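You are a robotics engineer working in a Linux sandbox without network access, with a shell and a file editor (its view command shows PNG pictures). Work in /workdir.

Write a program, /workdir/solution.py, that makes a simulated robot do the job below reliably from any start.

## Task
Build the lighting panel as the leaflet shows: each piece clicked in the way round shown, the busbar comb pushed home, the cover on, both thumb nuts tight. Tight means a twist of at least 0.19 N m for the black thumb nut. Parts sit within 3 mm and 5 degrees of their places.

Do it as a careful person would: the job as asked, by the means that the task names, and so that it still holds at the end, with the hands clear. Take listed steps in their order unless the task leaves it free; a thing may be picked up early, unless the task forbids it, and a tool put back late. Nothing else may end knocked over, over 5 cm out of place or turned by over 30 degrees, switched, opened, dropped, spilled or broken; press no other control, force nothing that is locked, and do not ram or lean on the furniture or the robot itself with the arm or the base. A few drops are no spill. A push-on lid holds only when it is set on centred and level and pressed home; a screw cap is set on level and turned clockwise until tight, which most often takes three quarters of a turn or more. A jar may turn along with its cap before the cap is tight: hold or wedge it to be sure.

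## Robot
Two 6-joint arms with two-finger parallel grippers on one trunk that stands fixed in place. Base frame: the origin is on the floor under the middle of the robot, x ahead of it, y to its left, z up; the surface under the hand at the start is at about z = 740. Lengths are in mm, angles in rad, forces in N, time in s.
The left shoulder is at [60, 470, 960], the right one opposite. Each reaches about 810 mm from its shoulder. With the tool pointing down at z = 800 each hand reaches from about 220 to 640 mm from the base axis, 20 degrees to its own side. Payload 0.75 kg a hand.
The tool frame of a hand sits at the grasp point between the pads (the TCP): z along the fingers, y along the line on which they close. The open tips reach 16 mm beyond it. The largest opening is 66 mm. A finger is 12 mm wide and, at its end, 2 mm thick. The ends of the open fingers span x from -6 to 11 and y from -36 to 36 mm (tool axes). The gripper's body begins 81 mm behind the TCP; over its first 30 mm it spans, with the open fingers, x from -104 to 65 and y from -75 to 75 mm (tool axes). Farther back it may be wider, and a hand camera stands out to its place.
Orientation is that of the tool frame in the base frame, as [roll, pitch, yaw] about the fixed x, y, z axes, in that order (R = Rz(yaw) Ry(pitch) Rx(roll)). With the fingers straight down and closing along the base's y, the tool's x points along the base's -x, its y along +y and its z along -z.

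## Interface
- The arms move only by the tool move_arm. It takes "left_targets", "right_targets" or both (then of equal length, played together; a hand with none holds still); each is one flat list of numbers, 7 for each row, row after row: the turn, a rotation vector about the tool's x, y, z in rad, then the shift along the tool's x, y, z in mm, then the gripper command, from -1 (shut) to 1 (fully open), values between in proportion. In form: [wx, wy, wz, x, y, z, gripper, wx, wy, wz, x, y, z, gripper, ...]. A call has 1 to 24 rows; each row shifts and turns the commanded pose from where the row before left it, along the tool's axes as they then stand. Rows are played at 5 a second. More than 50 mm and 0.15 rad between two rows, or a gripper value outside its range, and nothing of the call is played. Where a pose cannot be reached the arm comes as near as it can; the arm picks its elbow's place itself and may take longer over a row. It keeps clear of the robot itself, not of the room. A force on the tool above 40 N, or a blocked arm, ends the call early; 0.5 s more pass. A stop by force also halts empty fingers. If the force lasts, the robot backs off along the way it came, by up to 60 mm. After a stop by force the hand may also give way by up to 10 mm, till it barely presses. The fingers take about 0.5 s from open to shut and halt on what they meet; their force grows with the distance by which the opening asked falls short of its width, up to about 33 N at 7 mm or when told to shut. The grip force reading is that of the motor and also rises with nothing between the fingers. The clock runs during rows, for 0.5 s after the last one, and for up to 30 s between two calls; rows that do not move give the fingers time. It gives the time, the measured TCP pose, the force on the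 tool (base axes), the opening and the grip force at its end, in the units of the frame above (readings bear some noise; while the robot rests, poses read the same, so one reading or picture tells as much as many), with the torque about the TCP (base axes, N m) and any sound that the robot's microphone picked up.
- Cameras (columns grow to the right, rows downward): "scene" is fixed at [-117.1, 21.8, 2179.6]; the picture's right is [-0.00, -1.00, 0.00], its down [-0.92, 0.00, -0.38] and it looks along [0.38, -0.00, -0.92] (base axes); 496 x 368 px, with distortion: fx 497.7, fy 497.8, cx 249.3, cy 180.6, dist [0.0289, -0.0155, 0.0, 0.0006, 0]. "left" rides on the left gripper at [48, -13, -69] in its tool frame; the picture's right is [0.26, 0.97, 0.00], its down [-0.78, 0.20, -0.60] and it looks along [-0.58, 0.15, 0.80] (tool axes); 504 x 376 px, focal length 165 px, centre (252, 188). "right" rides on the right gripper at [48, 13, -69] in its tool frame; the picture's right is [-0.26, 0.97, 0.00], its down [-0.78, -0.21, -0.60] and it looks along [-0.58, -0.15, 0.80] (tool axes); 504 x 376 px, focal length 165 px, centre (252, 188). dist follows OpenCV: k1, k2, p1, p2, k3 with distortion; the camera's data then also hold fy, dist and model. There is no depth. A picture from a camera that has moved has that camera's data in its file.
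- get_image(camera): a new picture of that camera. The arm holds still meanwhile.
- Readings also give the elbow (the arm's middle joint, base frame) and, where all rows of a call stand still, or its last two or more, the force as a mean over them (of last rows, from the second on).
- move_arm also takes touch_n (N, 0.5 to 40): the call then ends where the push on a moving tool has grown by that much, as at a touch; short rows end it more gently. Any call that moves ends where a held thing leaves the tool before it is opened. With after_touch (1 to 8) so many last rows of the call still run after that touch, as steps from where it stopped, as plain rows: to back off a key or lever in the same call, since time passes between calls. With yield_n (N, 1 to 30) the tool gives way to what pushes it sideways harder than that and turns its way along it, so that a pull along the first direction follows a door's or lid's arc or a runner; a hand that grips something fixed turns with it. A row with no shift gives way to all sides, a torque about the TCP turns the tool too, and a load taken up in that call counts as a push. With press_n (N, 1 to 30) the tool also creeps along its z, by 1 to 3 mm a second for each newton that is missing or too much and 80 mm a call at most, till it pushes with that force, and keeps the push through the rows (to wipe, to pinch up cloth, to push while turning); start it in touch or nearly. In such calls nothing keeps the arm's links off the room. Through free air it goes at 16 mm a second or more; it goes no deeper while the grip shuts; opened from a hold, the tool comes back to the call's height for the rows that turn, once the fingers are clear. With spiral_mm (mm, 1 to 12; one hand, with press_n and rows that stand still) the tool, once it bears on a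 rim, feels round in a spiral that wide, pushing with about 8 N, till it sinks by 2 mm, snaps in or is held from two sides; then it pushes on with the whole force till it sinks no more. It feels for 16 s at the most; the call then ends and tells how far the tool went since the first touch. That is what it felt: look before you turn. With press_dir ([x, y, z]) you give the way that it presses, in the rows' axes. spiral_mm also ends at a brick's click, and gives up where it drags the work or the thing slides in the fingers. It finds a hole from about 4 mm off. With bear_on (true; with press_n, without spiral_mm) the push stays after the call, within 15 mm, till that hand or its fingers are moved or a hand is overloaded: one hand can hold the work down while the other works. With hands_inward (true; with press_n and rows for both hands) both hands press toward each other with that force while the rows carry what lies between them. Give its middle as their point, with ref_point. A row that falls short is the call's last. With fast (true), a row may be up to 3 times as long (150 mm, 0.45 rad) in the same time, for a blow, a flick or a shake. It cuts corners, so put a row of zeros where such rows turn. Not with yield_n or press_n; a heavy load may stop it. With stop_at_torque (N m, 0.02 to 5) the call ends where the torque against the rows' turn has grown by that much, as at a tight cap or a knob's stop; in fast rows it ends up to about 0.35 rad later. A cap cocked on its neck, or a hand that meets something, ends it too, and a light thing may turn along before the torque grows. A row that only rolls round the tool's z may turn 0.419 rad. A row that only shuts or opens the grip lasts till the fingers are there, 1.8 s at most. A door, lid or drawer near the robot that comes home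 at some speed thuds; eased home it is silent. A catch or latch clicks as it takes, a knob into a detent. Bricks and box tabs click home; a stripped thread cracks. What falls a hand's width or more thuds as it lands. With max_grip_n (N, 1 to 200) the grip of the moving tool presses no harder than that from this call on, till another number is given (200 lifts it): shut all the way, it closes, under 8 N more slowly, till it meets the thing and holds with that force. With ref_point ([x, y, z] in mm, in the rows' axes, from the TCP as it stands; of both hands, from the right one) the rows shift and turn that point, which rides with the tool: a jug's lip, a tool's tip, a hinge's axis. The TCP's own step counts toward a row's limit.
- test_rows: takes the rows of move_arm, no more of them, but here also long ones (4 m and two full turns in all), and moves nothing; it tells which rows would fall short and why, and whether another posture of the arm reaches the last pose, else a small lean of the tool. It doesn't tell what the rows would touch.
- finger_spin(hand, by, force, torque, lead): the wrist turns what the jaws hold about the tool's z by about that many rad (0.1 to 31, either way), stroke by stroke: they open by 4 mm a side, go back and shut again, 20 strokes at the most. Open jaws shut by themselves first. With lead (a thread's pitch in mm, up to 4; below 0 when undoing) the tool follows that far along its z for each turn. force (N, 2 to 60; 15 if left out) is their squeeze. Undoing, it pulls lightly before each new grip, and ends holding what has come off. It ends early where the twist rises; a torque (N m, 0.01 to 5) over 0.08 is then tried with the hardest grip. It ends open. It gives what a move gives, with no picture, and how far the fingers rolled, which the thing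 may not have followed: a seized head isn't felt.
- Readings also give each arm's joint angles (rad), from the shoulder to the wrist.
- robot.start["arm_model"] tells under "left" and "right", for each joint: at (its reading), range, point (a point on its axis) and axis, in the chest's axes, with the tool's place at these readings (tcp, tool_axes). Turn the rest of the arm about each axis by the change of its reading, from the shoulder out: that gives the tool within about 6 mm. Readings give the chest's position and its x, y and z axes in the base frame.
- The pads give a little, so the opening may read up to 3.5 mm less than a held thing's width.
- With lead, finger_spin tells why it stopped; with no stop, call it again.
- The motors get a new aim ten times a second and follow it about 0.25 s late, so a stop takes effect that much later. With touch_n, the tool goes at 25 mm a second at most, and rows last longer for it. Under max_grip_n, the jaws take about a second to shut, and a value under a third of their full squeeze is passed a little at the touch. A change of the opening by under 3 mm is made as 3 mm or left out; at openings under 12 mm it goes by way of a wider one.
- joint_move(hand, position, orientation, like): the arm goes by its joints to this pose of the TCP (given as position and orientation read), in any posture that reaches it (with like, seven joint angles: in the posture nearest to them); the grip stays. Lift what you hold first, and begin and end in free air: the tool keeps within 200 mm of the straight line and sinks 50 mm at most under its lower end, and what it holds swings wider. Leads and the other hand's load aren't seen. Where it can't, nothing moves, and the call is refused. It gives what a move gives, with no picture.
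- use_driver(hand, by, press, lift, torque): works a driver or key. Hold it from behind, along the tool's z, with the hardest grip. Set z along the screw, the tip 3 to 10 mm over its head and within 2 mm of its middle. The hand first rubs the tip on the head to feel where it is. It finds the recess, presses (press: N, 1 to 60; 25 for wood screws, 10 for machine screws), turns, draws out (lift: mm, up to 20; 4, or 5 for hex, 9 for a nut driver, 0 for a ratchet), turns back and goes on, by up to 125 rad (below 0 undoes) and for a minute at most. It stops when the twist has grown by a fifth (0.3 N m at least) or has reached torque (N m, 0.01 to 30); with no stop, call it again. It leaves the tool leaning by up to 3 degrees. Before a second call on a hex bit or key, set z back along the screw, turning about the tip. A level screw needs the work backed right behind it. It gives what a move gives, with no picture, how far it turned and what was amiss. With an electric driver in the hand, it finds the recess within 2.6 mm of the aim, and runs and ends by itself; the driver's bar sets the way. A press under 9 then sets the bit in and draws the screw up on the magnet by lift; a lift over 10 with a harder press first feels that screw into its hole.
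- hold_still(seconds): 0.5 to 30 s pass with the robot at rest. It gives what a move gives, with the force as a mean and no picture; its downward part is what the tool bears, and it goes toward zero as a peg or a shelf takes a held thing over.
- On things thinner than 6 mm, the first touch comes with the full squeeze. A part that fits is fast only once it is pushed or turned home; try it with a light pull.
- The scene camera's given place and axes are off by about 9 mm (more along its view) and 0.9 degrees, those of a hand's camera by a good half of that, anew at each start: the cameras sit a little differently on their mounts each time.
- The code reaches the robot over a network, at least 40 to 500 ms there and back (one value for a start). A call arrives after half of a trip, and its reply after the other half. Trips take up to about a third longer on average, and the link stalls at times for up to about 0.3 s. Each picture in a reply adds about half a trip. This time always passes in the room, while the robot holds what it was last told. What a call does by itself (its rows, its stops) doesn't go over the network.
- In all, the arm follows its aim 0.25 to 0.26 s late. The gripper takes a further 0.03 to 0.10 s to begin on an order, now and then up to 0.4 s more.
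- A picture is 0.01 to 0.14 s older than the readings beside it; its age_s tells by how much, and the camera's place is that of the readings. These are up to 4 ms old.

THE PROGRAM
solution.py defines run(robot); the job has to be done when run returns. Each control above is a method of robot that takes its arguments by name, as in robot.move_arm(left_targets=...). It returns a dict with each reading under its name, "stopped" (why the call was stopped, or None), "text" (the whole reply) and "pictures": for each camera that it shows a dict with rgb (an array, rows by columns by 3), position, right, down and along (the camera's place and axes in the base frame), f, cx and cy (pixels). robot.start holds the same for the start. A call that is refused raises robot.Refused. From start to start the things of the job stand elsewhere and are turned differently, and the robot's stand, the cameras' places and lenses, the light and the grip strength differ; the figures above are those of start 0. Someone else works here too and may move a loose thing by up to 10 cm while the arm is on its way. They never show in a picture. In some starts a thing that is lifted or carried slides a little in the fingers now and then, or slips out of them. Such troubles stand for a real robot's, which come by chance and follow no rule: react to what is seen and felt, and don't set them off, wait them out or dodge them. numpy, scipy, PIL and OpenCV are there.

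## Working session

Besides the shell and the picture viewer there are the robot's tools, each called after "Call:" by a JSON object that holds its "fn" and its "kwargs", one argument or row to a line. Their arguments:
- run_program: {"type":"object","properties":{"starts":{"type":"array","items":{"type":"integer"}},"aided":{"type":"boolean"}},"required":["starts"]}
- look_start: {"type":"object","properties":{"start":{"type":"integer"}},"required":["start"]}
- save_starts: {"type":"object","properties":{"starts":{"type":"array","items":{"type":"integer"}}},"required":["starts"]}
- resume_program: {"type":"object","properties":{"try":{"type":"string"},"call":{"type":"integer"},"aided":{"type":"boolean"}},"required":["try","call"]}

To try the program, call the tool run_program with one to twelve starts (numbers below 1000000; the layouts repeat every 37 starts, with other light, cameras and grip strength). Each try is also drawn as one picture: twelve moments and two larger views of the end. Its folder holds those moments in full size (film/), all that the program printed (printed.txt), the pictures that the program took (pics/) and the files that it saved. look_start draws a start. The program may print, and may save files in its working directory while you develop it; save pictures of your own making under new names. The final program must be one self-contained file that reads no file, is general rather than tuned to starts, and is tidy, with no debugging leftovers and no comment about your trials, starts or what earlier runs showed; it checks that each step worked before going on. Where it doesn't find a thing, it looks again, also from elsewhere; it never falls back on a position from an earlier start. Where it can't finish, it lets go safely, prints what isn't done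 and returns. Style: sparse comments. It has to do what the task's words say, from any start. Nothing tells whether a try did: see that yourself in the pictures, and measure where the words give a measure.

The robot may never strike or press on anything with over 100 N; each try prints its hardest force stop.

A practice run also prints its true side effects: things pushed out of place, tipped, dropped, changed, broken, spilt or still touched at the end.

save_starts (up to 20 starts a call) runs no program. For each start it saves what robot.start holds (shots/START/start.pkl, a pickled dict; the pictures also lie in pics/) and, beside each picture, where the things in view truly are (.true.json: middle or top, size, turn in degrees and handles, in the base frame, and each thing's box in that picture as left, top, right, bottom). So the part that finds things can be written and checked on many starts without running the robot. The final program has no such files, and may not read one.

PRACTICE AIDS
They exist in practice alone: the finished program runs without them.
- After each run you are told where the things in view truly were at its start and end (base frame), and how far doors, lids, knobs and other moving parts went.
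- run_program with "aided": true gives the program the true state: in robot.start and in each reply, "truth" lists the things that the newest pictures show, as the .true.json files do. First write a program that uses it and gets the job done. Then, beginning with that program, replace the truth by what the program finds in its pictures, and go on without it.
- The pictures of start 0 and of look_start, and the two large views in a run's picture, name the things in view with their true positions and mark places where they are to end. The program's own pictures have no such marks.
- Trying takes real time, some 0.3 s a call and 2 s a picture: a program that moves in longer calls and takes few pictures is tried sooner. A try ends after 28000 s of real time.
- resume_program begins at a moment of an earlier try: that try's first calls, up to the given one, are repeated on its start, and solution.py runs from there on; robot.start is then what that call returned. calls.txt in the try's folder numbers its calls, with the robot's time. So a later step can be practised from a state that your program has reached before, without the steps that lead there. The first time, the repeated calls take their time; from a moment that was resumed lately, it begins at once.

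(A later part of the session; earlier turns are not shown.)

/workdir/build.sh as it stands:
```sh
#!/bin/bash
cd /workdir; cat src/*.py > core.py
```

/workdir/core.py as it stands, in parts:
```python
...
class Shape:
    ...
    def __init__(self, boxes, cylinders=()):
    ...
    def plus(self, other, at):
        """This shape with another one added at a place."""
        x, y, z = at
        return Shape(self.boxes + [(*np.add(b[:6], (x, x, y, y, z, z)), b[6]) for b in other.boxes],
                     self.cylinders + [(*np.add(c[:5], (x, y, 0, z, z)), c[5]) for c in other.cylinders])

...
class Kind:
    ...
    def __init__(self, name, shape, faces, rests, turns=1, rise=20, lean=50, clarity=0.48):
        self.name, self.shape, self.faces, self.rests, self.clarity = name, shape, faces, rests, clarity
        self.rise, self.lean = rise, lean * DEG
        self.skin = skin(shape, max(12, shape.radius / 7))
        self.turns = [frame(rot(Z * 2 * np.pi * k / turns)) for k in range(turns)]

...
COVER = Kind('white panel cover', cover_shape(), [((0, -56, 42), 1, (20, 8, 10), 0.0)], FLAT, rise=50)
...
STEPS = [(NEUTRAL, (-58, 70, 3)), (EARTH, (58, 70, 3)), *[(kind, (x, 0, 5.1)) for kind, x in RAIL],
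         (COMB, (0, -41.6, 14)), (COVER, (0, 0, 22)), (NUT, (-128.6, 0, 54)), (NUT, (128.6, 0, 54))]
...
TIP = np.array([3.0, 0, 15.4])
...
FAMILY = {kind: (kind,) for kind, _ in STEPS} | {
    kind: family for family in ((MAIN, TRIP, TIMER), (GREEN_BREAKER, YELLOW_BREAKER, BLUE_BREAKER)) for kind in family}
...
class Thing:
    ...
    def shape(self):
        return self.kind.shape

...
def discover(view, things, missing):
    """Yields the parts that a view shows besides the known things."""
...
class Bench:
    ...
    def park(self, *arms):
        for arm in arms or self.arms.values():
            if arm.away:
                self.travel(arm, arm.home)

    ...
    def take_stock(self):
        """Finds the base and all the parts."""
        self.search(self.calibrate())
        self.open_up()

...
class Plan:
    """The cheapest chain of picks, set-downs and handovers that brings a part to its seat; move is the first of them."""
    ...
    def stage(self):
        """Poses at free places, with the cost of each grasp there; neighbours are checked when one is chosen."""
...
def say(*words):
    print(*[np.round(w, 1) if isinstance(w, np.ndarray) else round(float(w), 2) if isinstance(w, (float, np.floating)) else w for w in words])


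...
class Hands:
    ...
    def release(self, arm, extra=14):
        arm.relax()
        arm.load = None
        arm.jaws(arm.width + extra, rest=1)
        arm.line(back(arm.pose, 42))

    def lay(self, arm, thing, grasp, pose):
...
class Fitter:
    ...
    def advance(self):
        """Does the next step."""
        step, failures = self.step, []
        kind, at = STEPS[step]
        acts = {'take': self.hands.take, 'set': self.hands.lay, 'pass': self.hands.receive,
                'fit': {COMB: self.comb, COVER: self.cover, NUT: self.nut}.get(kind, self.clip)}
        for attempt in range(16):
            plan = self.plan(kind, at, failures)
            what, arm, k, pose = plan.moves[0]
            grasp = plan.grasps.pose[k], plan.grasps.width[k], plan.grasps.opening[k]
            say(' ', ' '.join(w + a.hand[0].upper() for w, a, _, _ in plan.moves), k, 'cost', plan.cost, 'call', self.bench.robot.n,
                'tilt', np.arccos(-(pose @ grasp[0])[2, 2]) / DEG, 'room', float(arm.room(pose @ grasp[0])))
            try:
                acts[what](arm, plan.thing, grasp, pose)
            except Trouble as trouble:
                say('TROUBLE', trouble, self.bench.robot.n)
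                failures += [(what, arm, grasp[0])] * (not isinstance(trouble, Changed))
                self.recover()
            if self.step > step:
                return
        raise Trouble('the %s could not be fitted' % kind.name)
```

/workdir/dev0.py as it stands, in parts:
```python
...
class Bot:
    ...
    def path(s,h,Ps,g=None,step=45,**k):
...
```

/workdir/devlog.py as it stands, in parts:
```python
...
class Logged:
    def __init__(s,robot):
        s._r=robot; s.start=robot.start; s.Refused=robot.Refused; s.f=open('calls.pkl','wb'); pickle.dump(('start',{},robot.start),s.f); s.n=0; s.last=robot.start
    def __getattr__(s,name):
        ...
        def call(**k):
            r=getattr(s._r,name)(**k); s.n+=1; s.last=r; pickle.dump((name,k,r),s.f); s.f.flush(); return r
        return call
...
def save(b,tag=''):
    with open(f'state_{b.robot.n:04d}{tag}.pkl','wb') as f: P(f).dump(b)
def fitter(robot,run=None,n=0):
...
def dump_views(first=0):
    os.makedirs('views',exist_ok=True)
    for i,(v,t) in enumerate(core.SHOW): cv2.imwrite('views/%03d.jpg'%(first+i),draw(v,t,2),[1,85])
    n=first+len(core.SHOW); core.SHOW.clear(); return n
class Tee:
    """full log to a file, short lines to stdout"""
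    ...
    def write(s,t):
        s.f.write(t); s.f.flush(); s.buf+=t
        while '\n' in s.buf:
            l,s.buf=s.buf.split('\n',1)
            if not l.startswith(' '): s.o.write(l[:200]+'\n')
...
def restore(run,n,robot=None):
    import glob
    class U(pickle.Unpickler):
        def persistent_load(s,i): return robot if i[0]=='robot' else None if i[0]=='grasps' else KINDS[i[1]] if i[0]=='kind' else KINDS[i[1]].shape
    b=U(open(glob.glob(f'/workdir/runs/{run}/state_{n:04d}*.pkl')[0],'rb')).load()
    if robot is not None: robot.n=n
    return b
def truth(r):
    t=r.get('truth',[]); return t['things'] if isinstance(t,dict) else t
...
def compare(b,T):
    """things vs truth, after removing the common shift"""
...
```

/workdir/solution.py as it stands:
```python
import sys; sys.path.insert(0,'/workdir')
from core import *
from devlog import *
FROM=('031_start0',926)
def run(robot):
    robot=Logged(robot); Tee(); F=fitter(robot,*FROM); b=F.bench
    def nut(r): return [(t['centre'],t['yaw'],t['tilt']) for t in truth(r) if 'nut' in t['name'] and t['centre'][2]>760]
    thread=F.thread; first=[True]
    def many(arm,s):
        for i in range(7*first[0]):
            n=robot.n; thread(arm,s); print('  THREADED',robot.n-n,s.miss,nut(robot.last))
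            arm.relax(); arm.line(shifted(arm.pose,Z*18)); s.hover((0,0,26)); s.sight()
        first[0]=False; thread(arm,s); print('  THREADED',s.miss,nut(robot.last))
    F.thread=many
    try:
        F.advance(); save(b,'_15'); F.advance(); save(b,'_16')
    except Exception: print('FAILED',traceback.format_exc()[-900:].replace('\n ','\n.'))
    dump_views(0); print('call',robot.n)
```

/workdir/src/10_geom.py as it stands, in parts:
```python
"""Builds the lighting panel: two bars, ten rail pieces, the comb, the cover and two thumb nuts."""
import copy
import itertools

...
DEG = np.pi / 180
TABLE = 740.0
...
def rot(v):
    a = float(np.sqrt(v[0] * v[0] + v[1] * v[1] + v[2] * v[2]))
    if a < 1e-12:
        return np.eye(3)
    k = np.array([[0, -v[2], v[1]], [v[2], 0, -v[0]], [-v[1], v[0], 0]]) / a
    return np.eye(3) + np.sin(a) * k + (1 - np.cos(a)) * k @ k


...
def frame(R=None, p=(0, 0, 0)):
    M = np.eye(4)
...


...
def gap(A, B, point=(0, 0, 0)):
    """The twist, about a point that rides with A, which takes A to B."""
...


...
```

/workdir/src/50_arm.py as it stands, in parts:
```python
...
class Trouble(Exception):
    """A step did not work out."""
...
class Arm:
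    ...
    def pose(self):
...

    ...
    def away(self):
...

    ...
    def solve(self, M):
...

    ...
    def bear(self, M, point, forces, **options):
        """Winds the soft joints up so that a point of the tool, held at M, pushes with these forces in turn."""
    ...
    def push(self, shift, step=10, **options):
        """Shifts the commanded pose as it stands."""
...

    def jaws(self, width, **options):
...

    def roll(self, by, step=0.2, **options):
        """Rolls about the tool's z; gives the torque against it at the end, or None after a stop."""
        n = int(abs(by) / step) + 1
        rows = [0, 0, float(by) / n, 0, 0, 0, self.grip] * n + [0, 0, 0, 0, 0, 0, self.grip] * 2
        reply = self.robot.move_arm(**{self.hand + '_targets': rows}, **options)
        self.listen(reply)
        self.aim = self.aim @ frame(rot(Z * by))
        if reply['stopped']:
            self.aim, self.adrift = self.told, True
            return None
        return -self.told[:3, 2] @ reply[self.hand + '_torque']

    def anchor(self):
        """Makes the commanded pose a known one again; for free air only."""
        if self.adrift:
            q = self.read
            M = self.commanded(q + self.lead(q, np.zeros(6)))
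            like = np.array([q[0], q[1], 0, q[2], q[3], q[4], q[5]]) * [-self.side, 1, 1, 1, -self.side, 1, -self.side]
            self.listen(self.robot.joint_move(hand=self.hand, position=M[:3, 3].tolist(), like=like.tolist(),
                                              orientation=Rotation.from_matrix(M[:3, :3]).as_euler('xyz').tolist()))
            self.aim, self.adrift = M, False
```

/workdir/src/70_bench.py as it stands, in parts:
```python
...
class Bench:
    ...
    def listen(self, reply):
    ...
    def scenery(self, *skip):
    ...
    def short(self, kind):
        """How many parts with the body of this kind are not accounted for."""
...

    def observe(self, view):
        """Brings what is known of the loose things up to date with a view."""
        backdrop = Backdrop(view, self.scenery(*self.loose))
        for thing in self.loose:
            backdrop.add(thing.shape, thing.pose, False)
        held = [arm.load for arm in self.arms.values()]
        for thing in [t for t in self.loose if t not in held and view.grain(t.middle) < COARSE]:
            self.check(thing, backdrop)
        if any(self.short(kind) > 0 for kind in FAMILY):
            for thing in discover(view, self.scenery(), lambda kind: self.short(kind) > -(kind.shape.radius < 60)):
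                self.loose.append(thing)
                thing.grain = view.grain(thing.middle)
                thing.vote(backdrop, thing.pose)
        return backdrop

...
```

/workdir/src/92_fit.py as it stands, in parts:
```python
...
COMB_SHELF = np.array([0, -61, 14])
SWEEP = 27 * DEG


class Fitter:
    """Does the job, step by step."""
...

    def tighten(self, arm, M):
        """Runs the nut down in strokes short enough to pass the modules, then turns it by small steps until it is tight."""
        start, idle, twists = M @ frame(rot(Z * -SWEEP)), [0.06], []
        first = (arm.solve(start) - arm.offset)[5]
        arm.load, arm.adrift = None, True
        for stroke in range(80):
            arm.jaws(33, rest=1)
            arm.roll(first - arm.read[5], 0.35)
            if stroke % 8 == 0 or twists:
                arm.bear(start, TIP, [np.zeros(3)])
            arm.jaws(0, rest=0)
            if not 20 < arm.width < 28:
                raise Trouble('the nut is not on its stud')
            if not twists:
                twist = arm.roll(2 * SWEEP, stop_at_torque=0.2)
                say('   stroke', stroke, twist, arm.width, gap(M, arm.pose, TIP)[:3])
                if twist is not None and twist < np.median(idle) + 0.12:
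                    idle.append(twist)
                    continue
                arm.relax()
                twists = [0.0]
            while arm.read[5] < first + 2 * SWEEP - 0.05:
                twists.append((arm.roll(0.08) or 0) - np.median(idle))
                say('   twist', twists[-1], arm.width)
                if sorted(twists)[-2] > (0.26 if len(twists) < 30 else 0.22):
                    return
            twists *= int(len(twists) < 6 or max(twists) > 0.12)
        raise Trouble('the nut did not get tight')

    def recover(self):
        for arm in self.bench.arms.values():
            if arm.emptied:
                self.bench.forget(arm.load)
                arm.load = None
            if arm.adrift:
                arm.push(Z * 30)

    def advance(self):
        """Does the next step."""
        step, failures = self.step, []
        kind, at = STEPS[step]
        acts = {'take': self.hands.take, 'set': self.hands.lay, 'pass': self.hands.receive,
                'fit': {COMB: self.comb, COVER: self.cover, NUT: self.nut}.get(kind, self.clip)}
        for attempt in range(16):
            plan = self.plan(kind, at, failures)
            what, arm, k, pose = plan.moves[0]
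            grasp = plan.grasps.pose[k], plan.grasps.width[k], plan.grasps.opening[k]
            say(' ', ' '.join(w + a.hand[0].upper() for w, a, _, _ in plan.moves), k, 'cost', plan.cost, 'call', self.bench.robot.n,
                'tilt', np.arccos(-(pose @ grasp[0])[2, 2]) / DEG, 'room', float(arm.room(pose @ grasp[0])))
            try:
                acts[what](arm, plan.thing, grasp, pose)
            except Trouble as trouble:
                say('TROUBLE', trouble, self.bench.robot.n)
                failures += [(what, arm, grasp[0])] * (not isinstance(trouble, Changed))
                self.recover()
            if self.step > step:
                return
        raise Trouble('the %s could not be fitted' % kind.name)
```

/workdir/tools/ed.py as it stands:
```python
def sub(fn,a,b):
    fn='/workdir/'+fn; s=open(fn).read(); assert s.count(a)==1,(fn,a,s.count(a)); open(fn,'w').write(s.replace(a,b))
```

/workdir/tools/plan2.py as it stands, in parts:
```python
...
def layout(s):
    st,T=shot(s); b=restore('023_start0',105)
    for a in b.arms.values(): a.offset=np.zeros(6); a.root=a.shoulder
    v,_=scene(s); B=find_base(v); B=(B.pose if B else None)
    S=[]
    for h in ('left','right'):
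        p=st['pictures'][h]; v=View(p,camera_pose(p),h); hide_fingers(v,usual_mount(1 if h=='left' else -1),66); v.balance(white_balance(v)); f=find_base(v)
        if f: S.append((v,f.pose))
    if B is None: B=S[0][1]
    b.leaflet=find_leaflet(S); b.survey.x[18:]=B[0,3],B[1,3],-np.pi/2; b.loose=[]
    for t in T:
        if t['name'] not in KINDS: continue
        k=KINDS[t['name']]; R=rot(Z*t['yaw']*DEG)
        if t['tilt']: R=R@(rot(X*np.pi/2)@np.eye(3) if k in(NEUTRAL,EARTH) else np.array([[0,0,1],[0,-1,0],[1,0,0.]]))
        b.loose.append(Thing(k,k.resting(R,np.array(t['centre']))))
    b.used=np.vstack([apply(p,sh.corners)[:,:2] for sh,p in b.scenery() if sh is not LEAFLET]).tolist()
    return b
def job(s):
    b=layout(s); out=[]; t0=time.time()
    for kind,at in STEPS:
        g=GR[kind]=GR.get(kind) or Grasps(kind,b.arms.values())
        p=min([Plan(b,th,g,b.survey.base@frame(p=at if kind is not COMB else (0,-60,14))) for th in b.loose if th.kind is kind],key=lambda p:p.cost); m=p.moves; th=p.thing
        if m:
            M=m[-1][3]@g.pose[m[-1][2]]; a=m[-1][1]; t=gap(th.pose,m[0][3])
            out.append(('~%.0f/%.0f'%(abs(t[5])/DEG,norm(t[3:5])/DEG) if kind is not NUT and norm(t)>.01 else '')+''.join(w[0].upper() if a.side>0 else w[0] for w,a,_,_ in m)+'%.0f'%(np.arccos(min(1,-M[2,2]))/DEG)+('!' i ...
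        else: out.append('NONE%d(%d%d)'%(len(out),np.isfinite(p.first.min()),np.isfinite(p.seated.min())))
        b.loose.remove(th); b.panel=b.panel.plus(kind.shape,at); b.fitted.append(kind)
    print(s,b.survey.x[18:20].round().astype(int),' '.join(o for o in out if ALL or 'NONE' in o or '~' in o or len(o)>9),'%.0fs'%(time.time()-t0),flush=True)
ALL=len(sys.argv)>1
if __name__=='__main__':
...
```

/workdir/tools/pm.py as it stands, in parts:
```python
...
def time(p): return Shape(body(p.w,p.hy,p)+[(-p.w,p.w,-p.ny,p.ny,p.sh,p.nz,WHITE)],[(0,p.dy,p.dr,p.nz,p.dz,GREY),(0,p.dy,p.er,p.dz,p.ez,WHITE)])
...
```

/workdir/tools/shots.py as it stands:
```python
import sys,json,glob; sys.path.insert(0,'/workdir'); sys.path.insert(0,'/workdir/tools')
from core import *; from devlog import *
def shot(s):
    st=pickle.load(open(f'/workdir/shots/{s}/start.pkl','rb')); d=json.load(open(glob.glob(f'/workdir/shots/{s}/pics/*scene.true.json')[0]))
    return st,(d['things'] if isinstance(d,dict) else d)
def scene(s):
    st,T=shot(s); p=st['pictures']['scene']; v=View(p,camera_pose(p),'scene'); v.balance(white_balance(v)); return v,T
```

```bash
cd /workdir && ls runs | tail -2; grep -v -e 'stroke' -e hover -e held runs/040_start0/log.txt | cut -c1-130 | head -150
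```

```text
039_start0
040_start0
  takeR setR takeL fitL 153 cost 4.53 call 926 tilt nan room 84.07
   look 0.63 0.63 1.0 [ 0.7 -0.4  0.2 -0.   0.   0.1] inf
   in [ 0.1  0.5 -0.4  0.1 -0.  -0.1] width 24.8 25.6
  setR takeL fitL 200 cost 3.99 call 935 tilt 0.11 room 72.96
   down 3 [-0.1 -0.4 -1.2 -0.1  0.1  0.1] [-3.1 -7.2  4.1]
  takeL fitL 151 cost 0.6 call 944 tilt nan room 63.15
   look 0.68 0.7 1.0 [-0.6  2.4 -0.2  0.  -0.   0.1] inf
   in [-0.4 -0.1  0.5  0.8  0.5 -0.3] width 24.8 25.6
  fitL 200 cost 0.07 call 953 tilt 0.91 room 88.83
   panel 0.67 [ 1.  -0.1 -0.3 -0.1 -0.2 -0. ] miss [-2.3  0.7 38.   0.  -0.2  0. ]
   panel 0.65 [ 0.9 -0.4 -0.4 -0.1 -0.2  0. ] miss [ 0.7 -0.4 26.5  0.1 -0.2 -0.4]
   nudged [ 0.1 -0.3 13.6  0.1 -0.2 -0.4]
   bear 1.5 [0.  0.  8.6] [-1.6 -0.6  7.9 -0.3  0.  -0.4] [-1.   0.5  0.7]
   bear 1.5 [0.  0.  2.9] [-0.9  0.1  6.1 -0.1 -0.1 -0.3] [ 0.3  0.  10.3]
   bear 1.5 [-0.9  0.1  1.1] [-0.9  0.2  6.1 -0.1 -0.2 -0.4] [-0.4 -0.3 12.1]
  THREADED 5 [-0.91  0.18  6.11 -0.11 -0.16 -0.39] [([475.0, 204.0, 808.0], 92.0, 0)]
   panel 0.68 [ 1.   0.  -0.3 -0.  -0.3 -0.1] miss [ 0.5 -0.4 25.3  0.1 -0.3 -0.4]
   nudged [-0.5 -0.2 12.6  1.3 -1.1 -0.4]
   bear 1.5 [0.  0.  7.6] [-1.  -0.6  6.4 -0.1 -0.2 -0.5] [-2.4 -0.5 -0.1]
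   bear 1.5 [0.  0.  1.4] [-0.9 -0.4  6.1 -0.2  0.  -0.3] [-4.3  1.3 10.8]
   bear 1.5 [-0.9 -0.4  1.1] [-0.9 -0.3  6.  -0.2 -0.1 -0.3] [-1.2  0.9 12.9]
  THREADED 5 [-0.88 -0.28  5.99 -0.2  -0.11 -0.29] [([475.0, 204.0, 808.0], 93.0, 0)]
   panel 0.66 [ 0.9 -0.  -0.2 -0.  -0.2 -0. ] miss [-0.6  0.7 26.4 -0.4 -0.  -0.5]
   nudged [-0.7 -0.2 12.1  0.9 -0.9 -0.6]
   bear 1.5 [0.  0.  7.1] [-1.  -0.5  6.2 -0.1 -0.1 -0.3] [-2.2  2.1  3. ]
   bear 1.5 [0.  0.  1.2] [-0.9 -0.2  5.9 -0.1 -0.1 -0.3] [-3.6  2.5 10.7]
   bear 1.5 [-0.9 -0.2  0.9] [-0.9 -0.2  5.9 -0.1 -0.1 -0.3] [-1.1 -0.4 13.8]
  THREADED 8 [-0.9  -0.21  5.93 -0.1  -0.15 -0.33] [([475.0, 204.0, 808.0], 93.0, 0)]
   panel 0.64 [ 1.2 -0.1 -0.1 -0.1 -0.3  0. ] miss [-0.3 -0.8 26.1  0.1 -0.3 -0.4]
   nudged [ 0.5  0.5 14.5  1.5 -1.2 -0.5]
   bear 1.5 [0.  0.  9.5] [ 0.4  0.6 14.3  0.4 -0.4 -0.3] [-4.   3.2  8.6]
   wriggle [ -0.9  -0.6   8.3  -0.7   0.1 -23.1]
   wriggle [-1.  -1.   6.6 -0.2  0.5 22.3]
   wriggle [-1.1 -0.6  6.6 -0.4  0.3 -0.1]
   bear 1.5 [-1.1 -0.6  1.6] [-1.  -0.3  6.3 -0.2  0.2 -0.1] [-0.9  0.5 12.6]
  THREADED 7 [-0.97 -0.31  6.26 -0.22  0.18 -0.13] [([475.0, 204.0, 808.0], 94.0, 0)]
   forget black thumb nut [463.4 206.6 834.5]
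   forget busbar comb [269.8 190.2 748.3]
  takeR setR takeL fitL 174 cost 6.08 call 1098 tilt 40.0 room 20.21
   look 0.67 0.59 1.0 [ 1.4 -0.1  0.2 -0.   0.  -0.1] inf
   in [-0.9  0.7 -0.5  0.3  0.3  0.3] width 23.8 25.6
   forget busbar comb [225.8 212.2 748.3]
  setR takeL fitL 200 cost 4.83 call 1200 tilt 39.72 room 30.28
   down 5 [ 1.8  3.1 -1.9  0.6 -0.5 -0.5] [-2.6 -7.6  5. ]
  takeL fitL 153 cost 0.61 call 1309 tilt 0.0 room 53.58
   look 0.7 0.72 1.0 [ 0.7  0.5  0.   0.  -0.  -0.2] inf
   in [-0.   0.7  0.3  0.5  0.4 -0.2] width 23.8 25.6
  fitL 200 cost 0.06 call 1413 tilt 0.61 room 87.72
   panel 0.68 [ 0.9 -0.1 -0.5  0.  -0.2 -0.1] miss [-2.2 -0.7 36.2 -0.5  0.3  0.1]
   panel 0.67 [ 1.  -0.  -0.4 -0.  -0.2 -0. ] miss [-0.1 -0.4 25.3  0.  -0.1  0. ]
   nudged [ 1.9  2.1 20.2  1.5 -1.   0. ]
   bear 1.5 [ 0.   0.  15.2] [ 1.5  1.5 20.6  0.5 -0.4  0. ] [-3.4  2.6  9.1]
   wriggle [  1.5   1.2  20.6   0.6  -0.4 -22.4]
   wriggle [ 2.4  1.1 20.6  0.5 -0.3 22.2]
   wriggle [ 2.5  0.5 20.5  0.5 -0.3  0.1]
   nudged [ 1.6  1.7 20.4  2.6 -2.  -0.5]
   bear 1.5 [-1.2 -0.3 15.4] [ 1.2  1.3 20.6  0.4 -0.5 -0.2] [-2.   0.7  7.6]
   wriggle [  1.8   1.1  20.2   0.6  -0.6 -22.5]
   wriggle [ 0.7  2.  20.5  0.6 -0.2 22.4]
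   wriggle [ 1.   1.5 20.5  0.6 -0.4  0.2]
   panel 0.67 [ 1.2 -0.1 -0.4 -0.1 -0.3  0. ] miss [ 1.5  1.4 21.5  0.9 -0.9  0.1]
   nudged [ 1.6  2.4 20.7  2.3 -1.5 -0.1]
   bear 1.5 [-1.5 -1.  15.7] [ 1.3  2.  21.   1.  -0.6 -0.1] [-0.2 -1.4  9. ]
   wriggle [  0.9   1.1  21.    1.   -0.5 -22.5]
   wriggle [ 0.2  1.1 20.8  0.5 -0.3 22.2]
   wriggle [ 0.3  0.6 20.8  0.6 -0.4  0.3]
   nudged [ 0.7  1.9 20.6  3.2 -2.   0.3]
   bear 1.5 [-2.  -1.8 15.6] [ 0.   0.9 20.7  0.9 -0.5  0.1] [-2.2  0.3  8.3]
   wriggle [ -0.4   0.6  20.7   0.9  -0.4 -22.7]
   wriggle [-0.5  0.7 20.8  0.4 -0.2 22.4]
   wriggle [-0.3  0.9 20.6  0.6 -0.4  0.5]
   panel 0.68 [ 1.3 -0.1 -0.6 -0.1 -0.3  0. ] miss [-0.   1.2 21.4  1.4 -0.9  0.1]
   nudged [ 0.3  1.8 21.   2.5 -1.4  0.3]
   bear 1.5 [-1.5 -2.5 16. ] [-0.5  0.4 21.1  0.9 -0.5 -0. ] [-1.6 -0.5  8.1]
   wriggle [ -0.8  -0.   21.    1.   -0.4 -22.4]
   wriggle [-0.1 -0.4 21.3  0.4 -0.3 22.6]
   wriggle [-0.6 -0.3 21.   0.5 -0.4  0.4]
   nudged [ 0.9  1.5 20.3  2.  -1.2 -0. ]
   bear 1.5 [-0.7 -2.5 15.3] [ 0.3  0.6 20.7  1.1 -0.6 -0. ] [-1.   1.6  8.2]
   wriggle [ -0.1   0.1  20.6   0.9  -0.4 -22.4]
   wriggle [-0.   0.3 20.7  0.4 -0.2 22.5]
   wriggle [-0.3 -0.2 20.8  0.4 -0.3  0.5]
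   panel 0.67 [ 1.  -0.1 -0.6 -0.1 -0.2 -0. ] miss [ 0.8  1.  20.7  1.4 -0.9  0.6]
   nudged [ 1.3  1.6 20.4  2.1 -1.2  0. ]
   bear 1.5 [ 0.2 -2.5 15.4] [ 1.   1.1 20.5  0.9 -0.4  0. ] [-1.2  0.8  7.3]
   wriggle [  1.2   0.2  20.5   0.9  -0.5 -22.5]
   wriggle [ 0.9  0.4 20.7  0.5 -0.2 22.7]
   wriggle [ 0.8  0.4 20.6  0.6 -0.2  0.6]
   nudged [ 1.2  1.  20.3  1.8 -1.3  0.1]
   bear 1.5 [-0.2 -3.  15.3] [ 1.   0.7 20.6  0.9 -0.7  0.1] [-1.9  0.   9.3]
   wriggle [  0.8   0.   20.4   0.8  -0.5 -22.4]
   wriggle [ 0.6  0.2 20.7  0.5 -0.2 22.5]
   wriggle [ 0.7  0.1 20.6  0.6 -0.3  0.4]
   panel 0.66 [ 0.9 -0.2 -0.5 -0.1 -0.2 -0. ] miss [ 0.8  0.7 20.5  0.7 -0.6  0. ]
   nudged [ 0.8  1.  20.   1.9 -1.   0.2]
   bear 1.5 [-0.3 -3.  15. ] [ 0.5  0.7 20.3  0.9 -0.5  0.2] [-2.7  0.9  9.3]
   wriggle [  0.6   0.   20.2   0.9  -0.5 -22.5]
   wriggle [ 0.6  0.5 20.4  0.6 -0.1 22.6]
   wriggle [ 0.4  0.2 20.1  0.7 -0.3  0.4]
   nudged [ 1.2  0.9 20.1  1.8 -1.3 -0. ]
   bear 1.5 [-0.2 -3.  15.1] [ 0.9  0.6 20.3  1.  -0.7 -0.1] [-0.3  0.4  7.2]
   wriggle [  0.3  -0.3  20.2   0.8  -0.5 -22.5]
   wriggle [ 0.4  0.2 20.4  0.6 -0.2 22.7]
   wriggle [ 0.4 -0.1 20.3  0.7 -0.3  0.7]
   panel 0.66 [ 1.  -0.  -0.5 -0.1 -0.3 -0. ] miss [ 1.   0.5 20.5  1.2 -0.7  0.2]
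   nudged [ 1.6  1.1 20.3  2.3 -1.4  0.2]
   bear 1.5 [-0.2 -3.  15.3] [ 1.   0.  20.3  0.9 -0.6  0.1] [-0.7  0.9  9.1]
   wriggle [  0.8  -0.9  20.2   0.9  -0.4 -22.4]
   wriggle [ 1.1  0.1 20.3  0.4 -0.3 22.5]
   wriggle [ 0.9 -0.3 20.2  0.6 -0.3  0.4]
   nudged [ 1.2  0.3 20.1  1.5 -1.  -0.4]
   bear 1.5 [-0.9 -3.  15.1] [ 0.9 -0.2 20.4  1.  -0.7 -0.4] [-0.7  0.3  8. ]
   wriggle [  0.2  -1.6  20.4   0.8  -0.4 -22.5]
   wriggle [ 0.9 -0.8 20.3  0.6 -0.4 22.5]
   wriggle [ 0.3 -1.4 20.3  0.5 -0.3  0.3]
   panel 0.68 [ 1.2  0.  -0.8 -0.  -0.2  0. ] miss [ 0.9 -0.6 20.3  1.  -0.8 -0.3]
   nudged [ 1.1  1.8 19.9  1.9 -1.4 -0.3]
   bear 1.5 [-2.5 -1.  14.9] [ 0.8  1.1 20.3  1.  -0.9 -0.2] [ 0.8 -1.9  7.9]
   wriggle [ -0.1   0.6  20.3   0.9  -0.7 -22.7]
   wriggle [-0.5  0.3 20.1  0.3 -0.2 22.7]
   wriggle [-0.7  0.2 20.3  0.5 -0.3  0.4]
   nudged [-0.6  0.5 19.6  1.  -0.6  0.1]
   bear 1.5 [-2.9 -2.4 14.6] [-0.7  0.2 20.   0.7 -0.5  0.1] [-0.2 -1.1 10.8]
   wriggle [ -1.3   0.3  20.1   0.9  -0.4 -22.3]
   wriggle [-1.   0.  20.1  0.4 -0.4 22.5]
   wriggle [-1.   0.5 20.   0.7 -0.4  0.6]
   panel 0.65 [ 1.2 -0.6 -0.5 -0.1 -0.2 -0. ] miss [-2.1  0.3 20.5  1.  -0.5 -0. ]
   nudged [-1.3  1.6 20.   1.9 -1.   0.1]
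   bear 1.5 [-3.  -2.5 15. ] [-1.6  1.1 20.3  1.1 -0.7  0.2] [-0.2  0.9  7.3]
   wriggle [ -3.    0.4  20.4   1.   -0.4 -22.3]
   wriggle [-2.5  0.1 20.3  0.4 -0.3 22.4]
   wriggle [-2.3  0.2 20.4  0.6 -0.3  0.7]
   nudged [-1.2  1.8 20.2  2.1 -1.2  0.1]
   bear 1.5 [-2.1 -3.  15.2] [-1.9  1.  20.4  0.9 -0.4  0.2] [-0.6  0.4  8.3]
   wriggle [ -2.5   0.5  20.3   0.8  -0.5 -22.3]
   wriggle [-1.8  0.2 20.2  0.5 -0.2 22.7]
   wriggle [-1.8  0.3 20.1  0.7 -0.2  0.6]
   panel 0.66 [ 1.3 -0.2 -0.5 -0.1 -0.3  0. ] miss [-1.   0.8 20.3  1.2 -0.6  0.4]
   nudged [-0.8  0.9 20.1  2.  -1.1  0.1]
   bear 1.5 [-1.7 -3.  15.1] [-1.1  0.6 20.1  0.9 -0.5  0.1] [-2.4  1.   9.5]
   wriggle [ -0.8  -0.4  20.1   0.8  -0.6 -22.1]
   wriggle [-0.4  0.2 20.2  0.5 -0.4 22.7]
   wriggle [-0.3 -0.  20.1  0.6 -0.4  0.4]
   nudged [-0.1  0.7 20.1  2.2 -1.2  0.1]
   bear 1.5 [-2.  -3.  15.1] [-0.4  0.5 20.2  0.9 -0.5  0.2] [-0.9  1.3  9.2]
   wriggle [ -0.2  -0.7  20.1   0.8  -0.6 -22.6]
   wriggle [-0.  -0.2 20.2  0.6 -0.4 22.5]
   wriggle [-0.2 -0.5 20.2  0.7 -0.3  0.3]
   panel 0.67 [ 1.3 -0.2 -0.4 -0.1 -0.3  0. ] miss [ 0.1 -0.2 20.3  1.5 -0.9  0.3]
   nudged [-0.3  0.1 19.5  1.5 -1.  -0. ]
```

```bash
cd /workdir
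python3 - <<'E'
import sys; sys.path.insert(0,'tools')
from ed import sub
sub('devlog.py',"""            r=getattr(s._r,name)(**k); s.n+=1;""","""            s.budget-=1
            if s.budget<0: raise SystemError('budget')
            r=getattr(s._r,name)(**k); s.n+=1;""")
sub('devlog.py',"s.n=0; s.last=robot.start","s.n=0; s.last=robot.start; s.budget=budget")
sub('devlog.py',"def __init__(s,robot):","def __init__(s,robot,budget=500):")
sub('src/92_fit.py',"np.arccos(-(pose @ grasp[0])[2, 2])","np.arccos(min(1, -(pose @ grasp[0])[2, 2]))")
E
./build.sh; cat > tools/driver.py <<'E'
import sys; sys.path.insert(0,'/workdir')
from core import *
from devlog import *
import resource
FROM=('031_start0',926); UNTIL=16; BUDGET=600
def run(robot):
    robot=Logged(robot,BUDGET); Tee(); F=fitter(robot,*FROM); nv=0; t0=time.time()
    try:
        if not F.bench.used: F.bench.take_stock(); save(F.bench); print(' ',compare(F.bench,truth(robot.start)))
        while F.step<UNTIL:
            print(' == step',F.step,STEPS[F.step][0].name,'call',robot.n,'view',nv,'cpu %.0f'%time.process_time())
            F.advance(); save(F.bench,'_%d'%F.step); nv=dump_views(nv)
        F.bench.park()
    except Exception: print('FAILED',traceback.format_exc()[-500:].replace('\n ','\n.'))
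    dump_views(nv); print('step',F.step,'call',robot.n,'cpu %.0f'%time.process_time(),'wall %.0f'%(time.time()-t0),'MB',resource.getrusage(0).ru_maxrss//1000)
E
cp tools/driver.py solution.py
```

```text
(no output)
```

Call:
{"fn": "resume_program", "kwargs": {
  "try": "031_start0",
  "call": 926,
  "aided": true
}}

```text
start 0: the program ran to its end; ended at 2591 s after 471 calls; force stops 0; side effects: none; picture: runs/041_start0/film.png
truly, at the start (base frame, mm): busbar comb middle [332.0, 77.0, 748.0], turned 89.0 degrees; white panel cover middle [408.0, 410.0, 766.0], turned -91.0 degrees; blue neutral bar middle [574.0, 322.0, 748.0], turned -150.0 degrees; green earth bar middle [698.0, 419.0, 748.0], turned -154.0 degrees; red main switch middle [504.0, -431.0, 758.0], turned 16.0 degrees; black earth leakage trip middle [407.0, -116.0, 758.0], turned -13.0 degrees; green breaker middle [367.0, -265.0, 778.0], turned -91.0 degrees; green breaker middle [597.0, -148.0, 778.0], turned -80.0 degrees; yellow breaker middle [398.0, -327.0, 778.0], turned -68.0 degrees; blue breaker middle [334.0, -210.0, 778.0], turned -81.0 degrees; blue breaker middle [521.0, -268.0, 778.0], turned -107.0 degrees; grey time switch middle [634.0, -293.0, 758.0], turned -170.0 degrees; white blanking piece middle [320.0, -61.0, 749.0], turned -166.0 degrees; black end stop middle [636.0, -68.0, 745.0], turned -52.0 degrees; black thumb nut middle [766.0, -360.0, 748.0], turned 75.0 degrees; black thumb nut middle [555.0, -335.0, 748.0], turned 175.0 degrees
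truly, at the end (base frame, mm): white panel cover middle [475.0, 76.0, 790.0], turned -90.0 degrees; red main switch middle [475.0, 165.0, 784.0], turned -90.0 degrees; black earth leakage trip middle [475.0, 129.0, 784.0], turned -90.0 degrees; green breaker middle [475.0, 102.0, 784.0], turned -90.0 degrees; green breaker middle [475.0, 84.0, 784.0], turned -90.0 degrees; yellow breaker middle [475.0, 66.0, 784.0], turned -90.0 degrees; blue breaker middle [475.0, 30.0, 784.0], turned -90.0 degrees; blue breaker middle [475.0, 48.0, 784.0], turned -90.0 degrees; grey time switch middle [475.0, 3.0, 782.0], turned -90.0 degrees; white blanking piece middle [475.0, -24.0, 779.0], turned 90.0 degrees; black thumb nut middle [475.0, -54.0, 802.0], turned 17.0 degrees; black thumb nut middle [475.0, 204.0, 802.0], turned -45.0 degrees
step 16 call 1397 cpu 9 wall 349 MB 227
```

```bash
cd /workdir; grep -v -e hover -e held runs/041_start0/log.txt | awk '!/stroke/ || ($2%6==0) || $2>33' | cut -c1-130 | head -120
```

```text
 == step 14 black thumb nut call 926 view 0 cpu 0
  takeR setR takeL fitL 153 cost 4.53 call 926 tilt 0.0 room 84.07
   look 0.64 0.64 1.0 [ 0.7 -0.3  0.2 -0.   0.   0. ] inf
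   in [ 0.3  1.1  0.5  0.2 -0.1  0.1] width 24.8 25.6
  setR takeL fitL 200 cost 3.96 call 935 tilt 0.18 room 72.14
   down 3 [-0.2 -0.2 -1.4 -0.1 -0.1 -0.2] [-3.2 -7.4  4.2]
  takeL fitL 151 cost 0.6 call 944 tilt 0.0 room 63.92
   look 0.68 0.73 1.0 [-2.1  1.7 -0.2 -0.   0.   0.1] inf
   in [ 0.5 -1.4  1.2  0.8  0.5 -0.2] width 24.8 25.6
  fitL 200 cost 0.08 call 955 tilt 0.94 room 85.75
   panel 0.64 [ 1.  -0.2 -0.2 -0.  -0.2 -0.1] miss [-2.9  1.4 38.1 -0.  -0.2 -0.1]
   panel 0.68 [ 0.8  0.2 -0.6 -0.  -0.1 -0. ] miss [-0.3 -0.3 25.9 -0.8  0.4 -0.1]
   nudged [-0.2  0.6 13.7 -0.8  0.4 -0.1]
   bear 1.5 [0.  0.  8.7] [-0.8 -0.5  7.2 -0.  -0.2 -0.2] [ 1.8 -2.5  1.4]
   bear 1.5 [0.  0.  2.2] [-0.7 -0.2  6.2  0.  -0.3 -0.2] [-3.7  2.5  8. ]
   bear 1.5 [-0.7 -0.2  1.2] [-0.7 -0.2  6.1  0.  -0.3 -0.2] [-3.7  0.9  9.5]
   stroke 0 0.12 23.1 [ 2.2  0.3 -2. ]
   stroke 6 0.05 24.4 [ 2.   1.  -0.9]
   stroke 12 0.09 23.8 [ 2.6  1.4 -0. ]
   stroke 18 0.08 23.4 [3.  1.4 0.3]
   stroke 24 0.07 23.1 [2.1 0.8 0.3]
   stroke 30 0.09 24.8 [1.9 0.3 0.5]
   stroke 34 0.07 23.1 [2.1 0.8 0.2]
   stroke 35 0.09 23.4 [2.7 1.1 0.5]
   stroke 36 0.07 23.4 [2.9 1.5 0.4]
   stroke 37 0.13 23.4 [2.9 1.5 0.5]
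   stroke 38 0.12 23.4 [3.  1.5 0.4]
   stroke 39 0.09 23.4 [2.8 1.5 0.4]
   stroke 40 0.09 23.8 [2.8 1.5 0.7]
   stroke 41 0.08 23.8 [3.1 1.7 0.4]
   stroke 42 0.04 23.1 [3.6 2.6 0.5]
   stroke 43 0.12 24.8 [ 2.   0.8 -0.1]
   stroke 44 None 23.1 [-3.   3.3  0.1]
   twist -0.15 21.8
   twist -0.07 20.8
   twist -0.03 19.8
   twist 0.05 19.1
   twist 0.16 18.8
   twist -0.09 0.0
   twist -0.02 0.0
   twist -0.02 0.0
   twist -0.08 0.0
   twist -0.02 0.0
   twist 0.3 23.1
   twist 0.35 23.1
   placed 0.55 [-0.2 -0.   0.2 -0.2  0.6 -0. ]
 == step 15 black thumb nut call 1175 view 8 cpu 6
  takeR setR takeR fitR 174 cost 6.81 call 1175 tilt 40.0 room 20.21
   look 0.68 0.61 1.0 [ 1.5  0.   0.2 -0.   0.   0. ] inf
   in [-0.6  0.3  0.6  0.2 -0.1  0.3] width 23.8 25.6
  setR takeR fitR 200 cost 5.49 call 1185 tilt 40.1 room 97.92
   down 1 [ 0.9  1.6  0.6  0.3 -0.3  0.2] [-4.5 -3.6  5.3]
  takeR fitR 153 cost 1.82 call 1192 tilt 0.0 room 64.52
   look 0.65 0.63 1.0 [-0.5 -0.4 -0.  -0.   0.   0.1] inf
   in [ 0.2  0.1  0.2 -0.1  0.1 -0.2] width 23.4 25.6
  fitR 200 cost 1.03 call 1201 tilt 1.6 room 19.24
   panel 0.58 [ 1.1  0.6 -1.2 -0.2 -0.2 -0.1] miss [ 1.  -0.4 35.2 -0.4 -0.1  0. ]
   panel 0.6 [ 1.2  0.2 -1.2 -0.2 -0.1 -0.1] miss [ 0.   0.5 24.9  0.1  0.3  0.1]
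   nudged [ 0.4 -0.8 11.6 -0.3 -0.1  0.5]
   bear 1.5 [0.  0.  6.6] [ 0.1 -0.1  5.2 -0.2 -0.   0.2] [-3.9 -4.8  4.1]
   bear 1.5 [0.  0.  0.2] [-0.   0.2  5.  -0.2 -0.   0.2] [ 0.2  1.4 12.4]
   bear 1.5 [-0.   0.2  0. ] [-0.1  0.2  4.9 -0.2 -0.   0.2] [ 1.4  0.6 13.1]
   stroke 0 0.09 24.1 [-2.3 -0.6 -4.1]
   stroke 6 0.1 23.8 [-2.1  0.3 -1.6]
   stroke 12 0.11 24.8 [-0.9  2.1  1.9]
   stroke 18 0.13 23.1 [-0.5  3.   2.7]
   stroke 24 0.03 23.1 [-1.5  1.4  2. ]
   stroke 30 0.06 23.1 [-1.3  1.6  1.6]
   stroke 34 0.07 23.4 [-0.8  2.6  2.5]
   stroke 35 0.06 23.1 [-1.3  1.3  1.3]
   stroke 36 0.08 23.4 [-1.9  0.8  0.3]
   stroke 37 0.1 24.4 [-1.5  1.5  0.1]
   stroke 38 0.1 24.8 [-1.5  1.   0.2]
   stroke 39 0.07 24.4 [-1.2  1.8  0.5]
   stroke 40 0.11 23.1 [-1.   2.3  2.3]
   stroke 41 None 23.1 [-0.2  1.6  2.2]
   twist 0.09 23.1
   twist 0.27 23.1
   twist 0.39 23.1
   placed 0.52 [ 0.5 -0.5  0.7 -0.1 -0.4 -0. ]
step 16 call 1397 cpu 9 wall 349 MB 227
```

```bash
cd /workdir && python3 - <<'E'
import sys,re; sys.path.insert(0,'tools')
from ed import sub
s=open('src/92_fit.py').read()
a=s.index('    def tighten'); b=s.index('    def recover')
s=s[:a]+'''    def tighten(self, arm, M):
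        """Turns the nut in strokes short enough to pass the modules, until two of them have met a firm twist."""
        start, twists, firm = M @ frame(rot(Z * -SWEEP)), [0.06] * 5, 0
        first = (arm.solve(start) - arm.offset)[5]
        arm.load = None
        for stroke in range(80):
            arm.jaws(33, rest=1)
            arm.roll(first - arm.read[5], 0.35)
            if stroke % 8 == 0:
                arm.bear(start, TIP, [np.zeros(3)])
            arm.jaws(0, rest=0)
            if not 20 < arm.width < 28:
                raise Trouble('the nut is not on its stud')
            while (left := first + 2 * SWEEP - arm.read[5]) > 0.06 and arm.width > 20:
                beyond = np.array(twists) - np.median(twists)
                twists.append(arm.roll(min(left, 0.07 if beyond[-1] > 0.1 else 0.32)))
                if twists[-1] - np.median(twists) > (0.26 if (beyond > 0.1).sum() < 25 else 0.22):
                    firm += 1
                    break
            say('   stroke', stroke, np.array(twists[-3:]) * 100, arm.width, gap(M, arm.pose, TIP)[:3])
            if firm > 1:
                return
        raise Trouble('the nut did not get tight')

'''+s[b:]
s+='''
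    def put_down(self, arm):
        """Leaves what the arm holds on the bench."""
        thing = arm.load
        plan = Plan(self.bench, thing, self.grasps[thing.kind], self.bench.survey.base)
        plan.stage()
        for s in np.argsort(plan.staged[:, plan.holder, -1])[:3]:
            with contextlib.suppress(Trouble):
                return self.hands.lay(arm, thing, None, plan.spots[s])
            self.recover()
            if not arm.load:
                return
        with contextlib.suppress(Trouble):
            arm.push(-Z * (arm.pose[2, 3] - TABLE), touch_n=8)
        self.hands.release(arm)

    def leave(self):
        """Lets go of everything and takes the hands away."""
        for arm in self.bench.arms.values():
            for _ in range(2):
                try:
                    self.recover()
                    if arm.load:
                        self.put_down(arm)
                    self.bench.park(arm)
                    break
                except (Trouble, self.bench.robot.Refused) as trouble:
                    print('The %s hand was not cleared: %s.' % (arm.hand, trouble))


def run(robot):
    fitter = Fitter(robot)
    try:
        fitter.bench.take_stock()
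        while fitter.step < len(STEPS):
            fitter.advance()
        print('The panel is built.')
    except (Trouble, robot.Refused) as trouble:
        print('Gave up: %s. Not fitted: %s.' % (trouble, ', '.join(kind.name for kind, _ in STEPS[fitter.step:])))
    finally:
        fitter.leave()
'''
open('src/92_fit.py','w').write(s)
sub('src/10_geom.py','import copy\n','import contextlib\nimport copy\n')
s=open('src/50_arm.py').read()
a=s.index('    def roll'); b=s.index('    def anchor')
s=s[:a]+'''    def roll(self, by, step=0.2):
        """Rolls about the tool's z and gives the torque against it at the end."""
        n = int(abs(by) / step) + 1
        rows = [0, 0, float(by) / n, 0, 0, 0, self.grip] * n + [0, 0, 0, 0, 0, 0, self.grip] * 2
        reply = self.robot.move_arm(**{self.hand + '_targets': rows})
        self.listen(reply)
        self.aim = self.aim @ frame(rot(Z * by))
        if reply['stopped']:
            self.aim, self.adrift = self.told, True
            raise Trouble('the %s arm was stopped: %s' % (self.hand, reply['stopped']))
        return -self.told[:3, 2] @ reply[self.hand + '_torque']

'''+s[b:]
open('src/50_arm.py','w').write(s)
sub('src/70_bench.py',"""            for thing in discover(view, self.scenery(), lambda kind: self.short(kind) > -(kind.shape.radius < 60)):""","""            for thing in discover(view, self.scenery(), self.wanted):""")
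sub('src/70_bench.py',"""    def observe(self, view):""","""    def wanted(self, kind):
        \"\"\"Whether to look for such a part; one too many is allowed, as a known one may have been moved.\"\"\"
        return self.short(kind) > -any(t.kind in FAMILY[kind] and kind is not COVER for t in self.loose)

    def observe(self, view):""")
sub('src/92_fit.py',"""                self.recover()
            if self.step > step:""","""                self.recover()
                if len(failures) >= LIMIT[0]:
                    break
            if self.step > step:""")
sub('src/92_fit.py',"SWEEP = 27 * DEG","SWEEP = 27 * DEG\nLIMIT = [6]")
sub('tools/driver.py',"FROM=('031_start0',926); UNTIL=16; BUDGET=600","FROM=(None,0); UNTIL=16; BUDGET=2300; LIMIT[0]=3")
E
./build.sh; cp tools/driver.py solution.py; cd tools; time python3 plan2.py 2>&1 | tail -40
```

```text
multiprocessing.pool.RemoteTraceback: 
"""
Traceback (most recent call last):
  File "/workdir/tools/plan2.py", line 23, in job
    b=layout(s); out=[]; t0=time.time()
  File "/workdir/tools/plan2.py", line 20, in layout
    b.used=np.vstack([apply(p,sh.corners)[:,:2] for sh,p in b.scenery() if sh is not LEAFLET]).tolist()
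                                                            ~~~~~~~~~^^
  File "/workdir/core.py", line 1235, in scenery
    fixed += [] if self.lid is None else [(COVER.shape, base @ self.lid)]
                   ^^^^^^^^
AttributeError: 'Bench' object has no attribute 'lid'
"""

The above exception was the direct cause of the following exception:

Traceback (most recent call last):
  File "/workdir/tools/plan2.py", line 35, in <module>
    with Pool(2) as p: p.map(job,list(map(int,sys.argv[1:])) or range(37),1)
                       ~~~~~^^^^^^^^^^^^^^^^^^^^^^^^^^^^^^^^^^^^^^^^^^^^^^^^
AttributeError: 'Bench' object has no attribute 'lid'
real	0m29.068s
user	0m54.437s
sys	0m2.250s
```

```bash
cd /workdir && python3 - <<'E'
import sys,re; sys.path.insert(0,'tools')
from ed import sub
sub('tools/plan2.py',"b=restore('023_start0',105)","b=restore('023_start0',105); b.lid=None; b.floor=TABLE")
sub('tools/plan2.py',"b.panel=b.panel.plus(kind.shape,at); b.fitted.append(kind)","b.fitted.append(kind)\n        if kind is COVER: b.lid=frame(p=at)\n        else: b.panel=b.panel.plus(kind.shape,at)")
E
free -m | head -2
```

```text
               total        used        free      shared  buff/cache   available
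Mem:            3984         371        3477          13         361        3613
```

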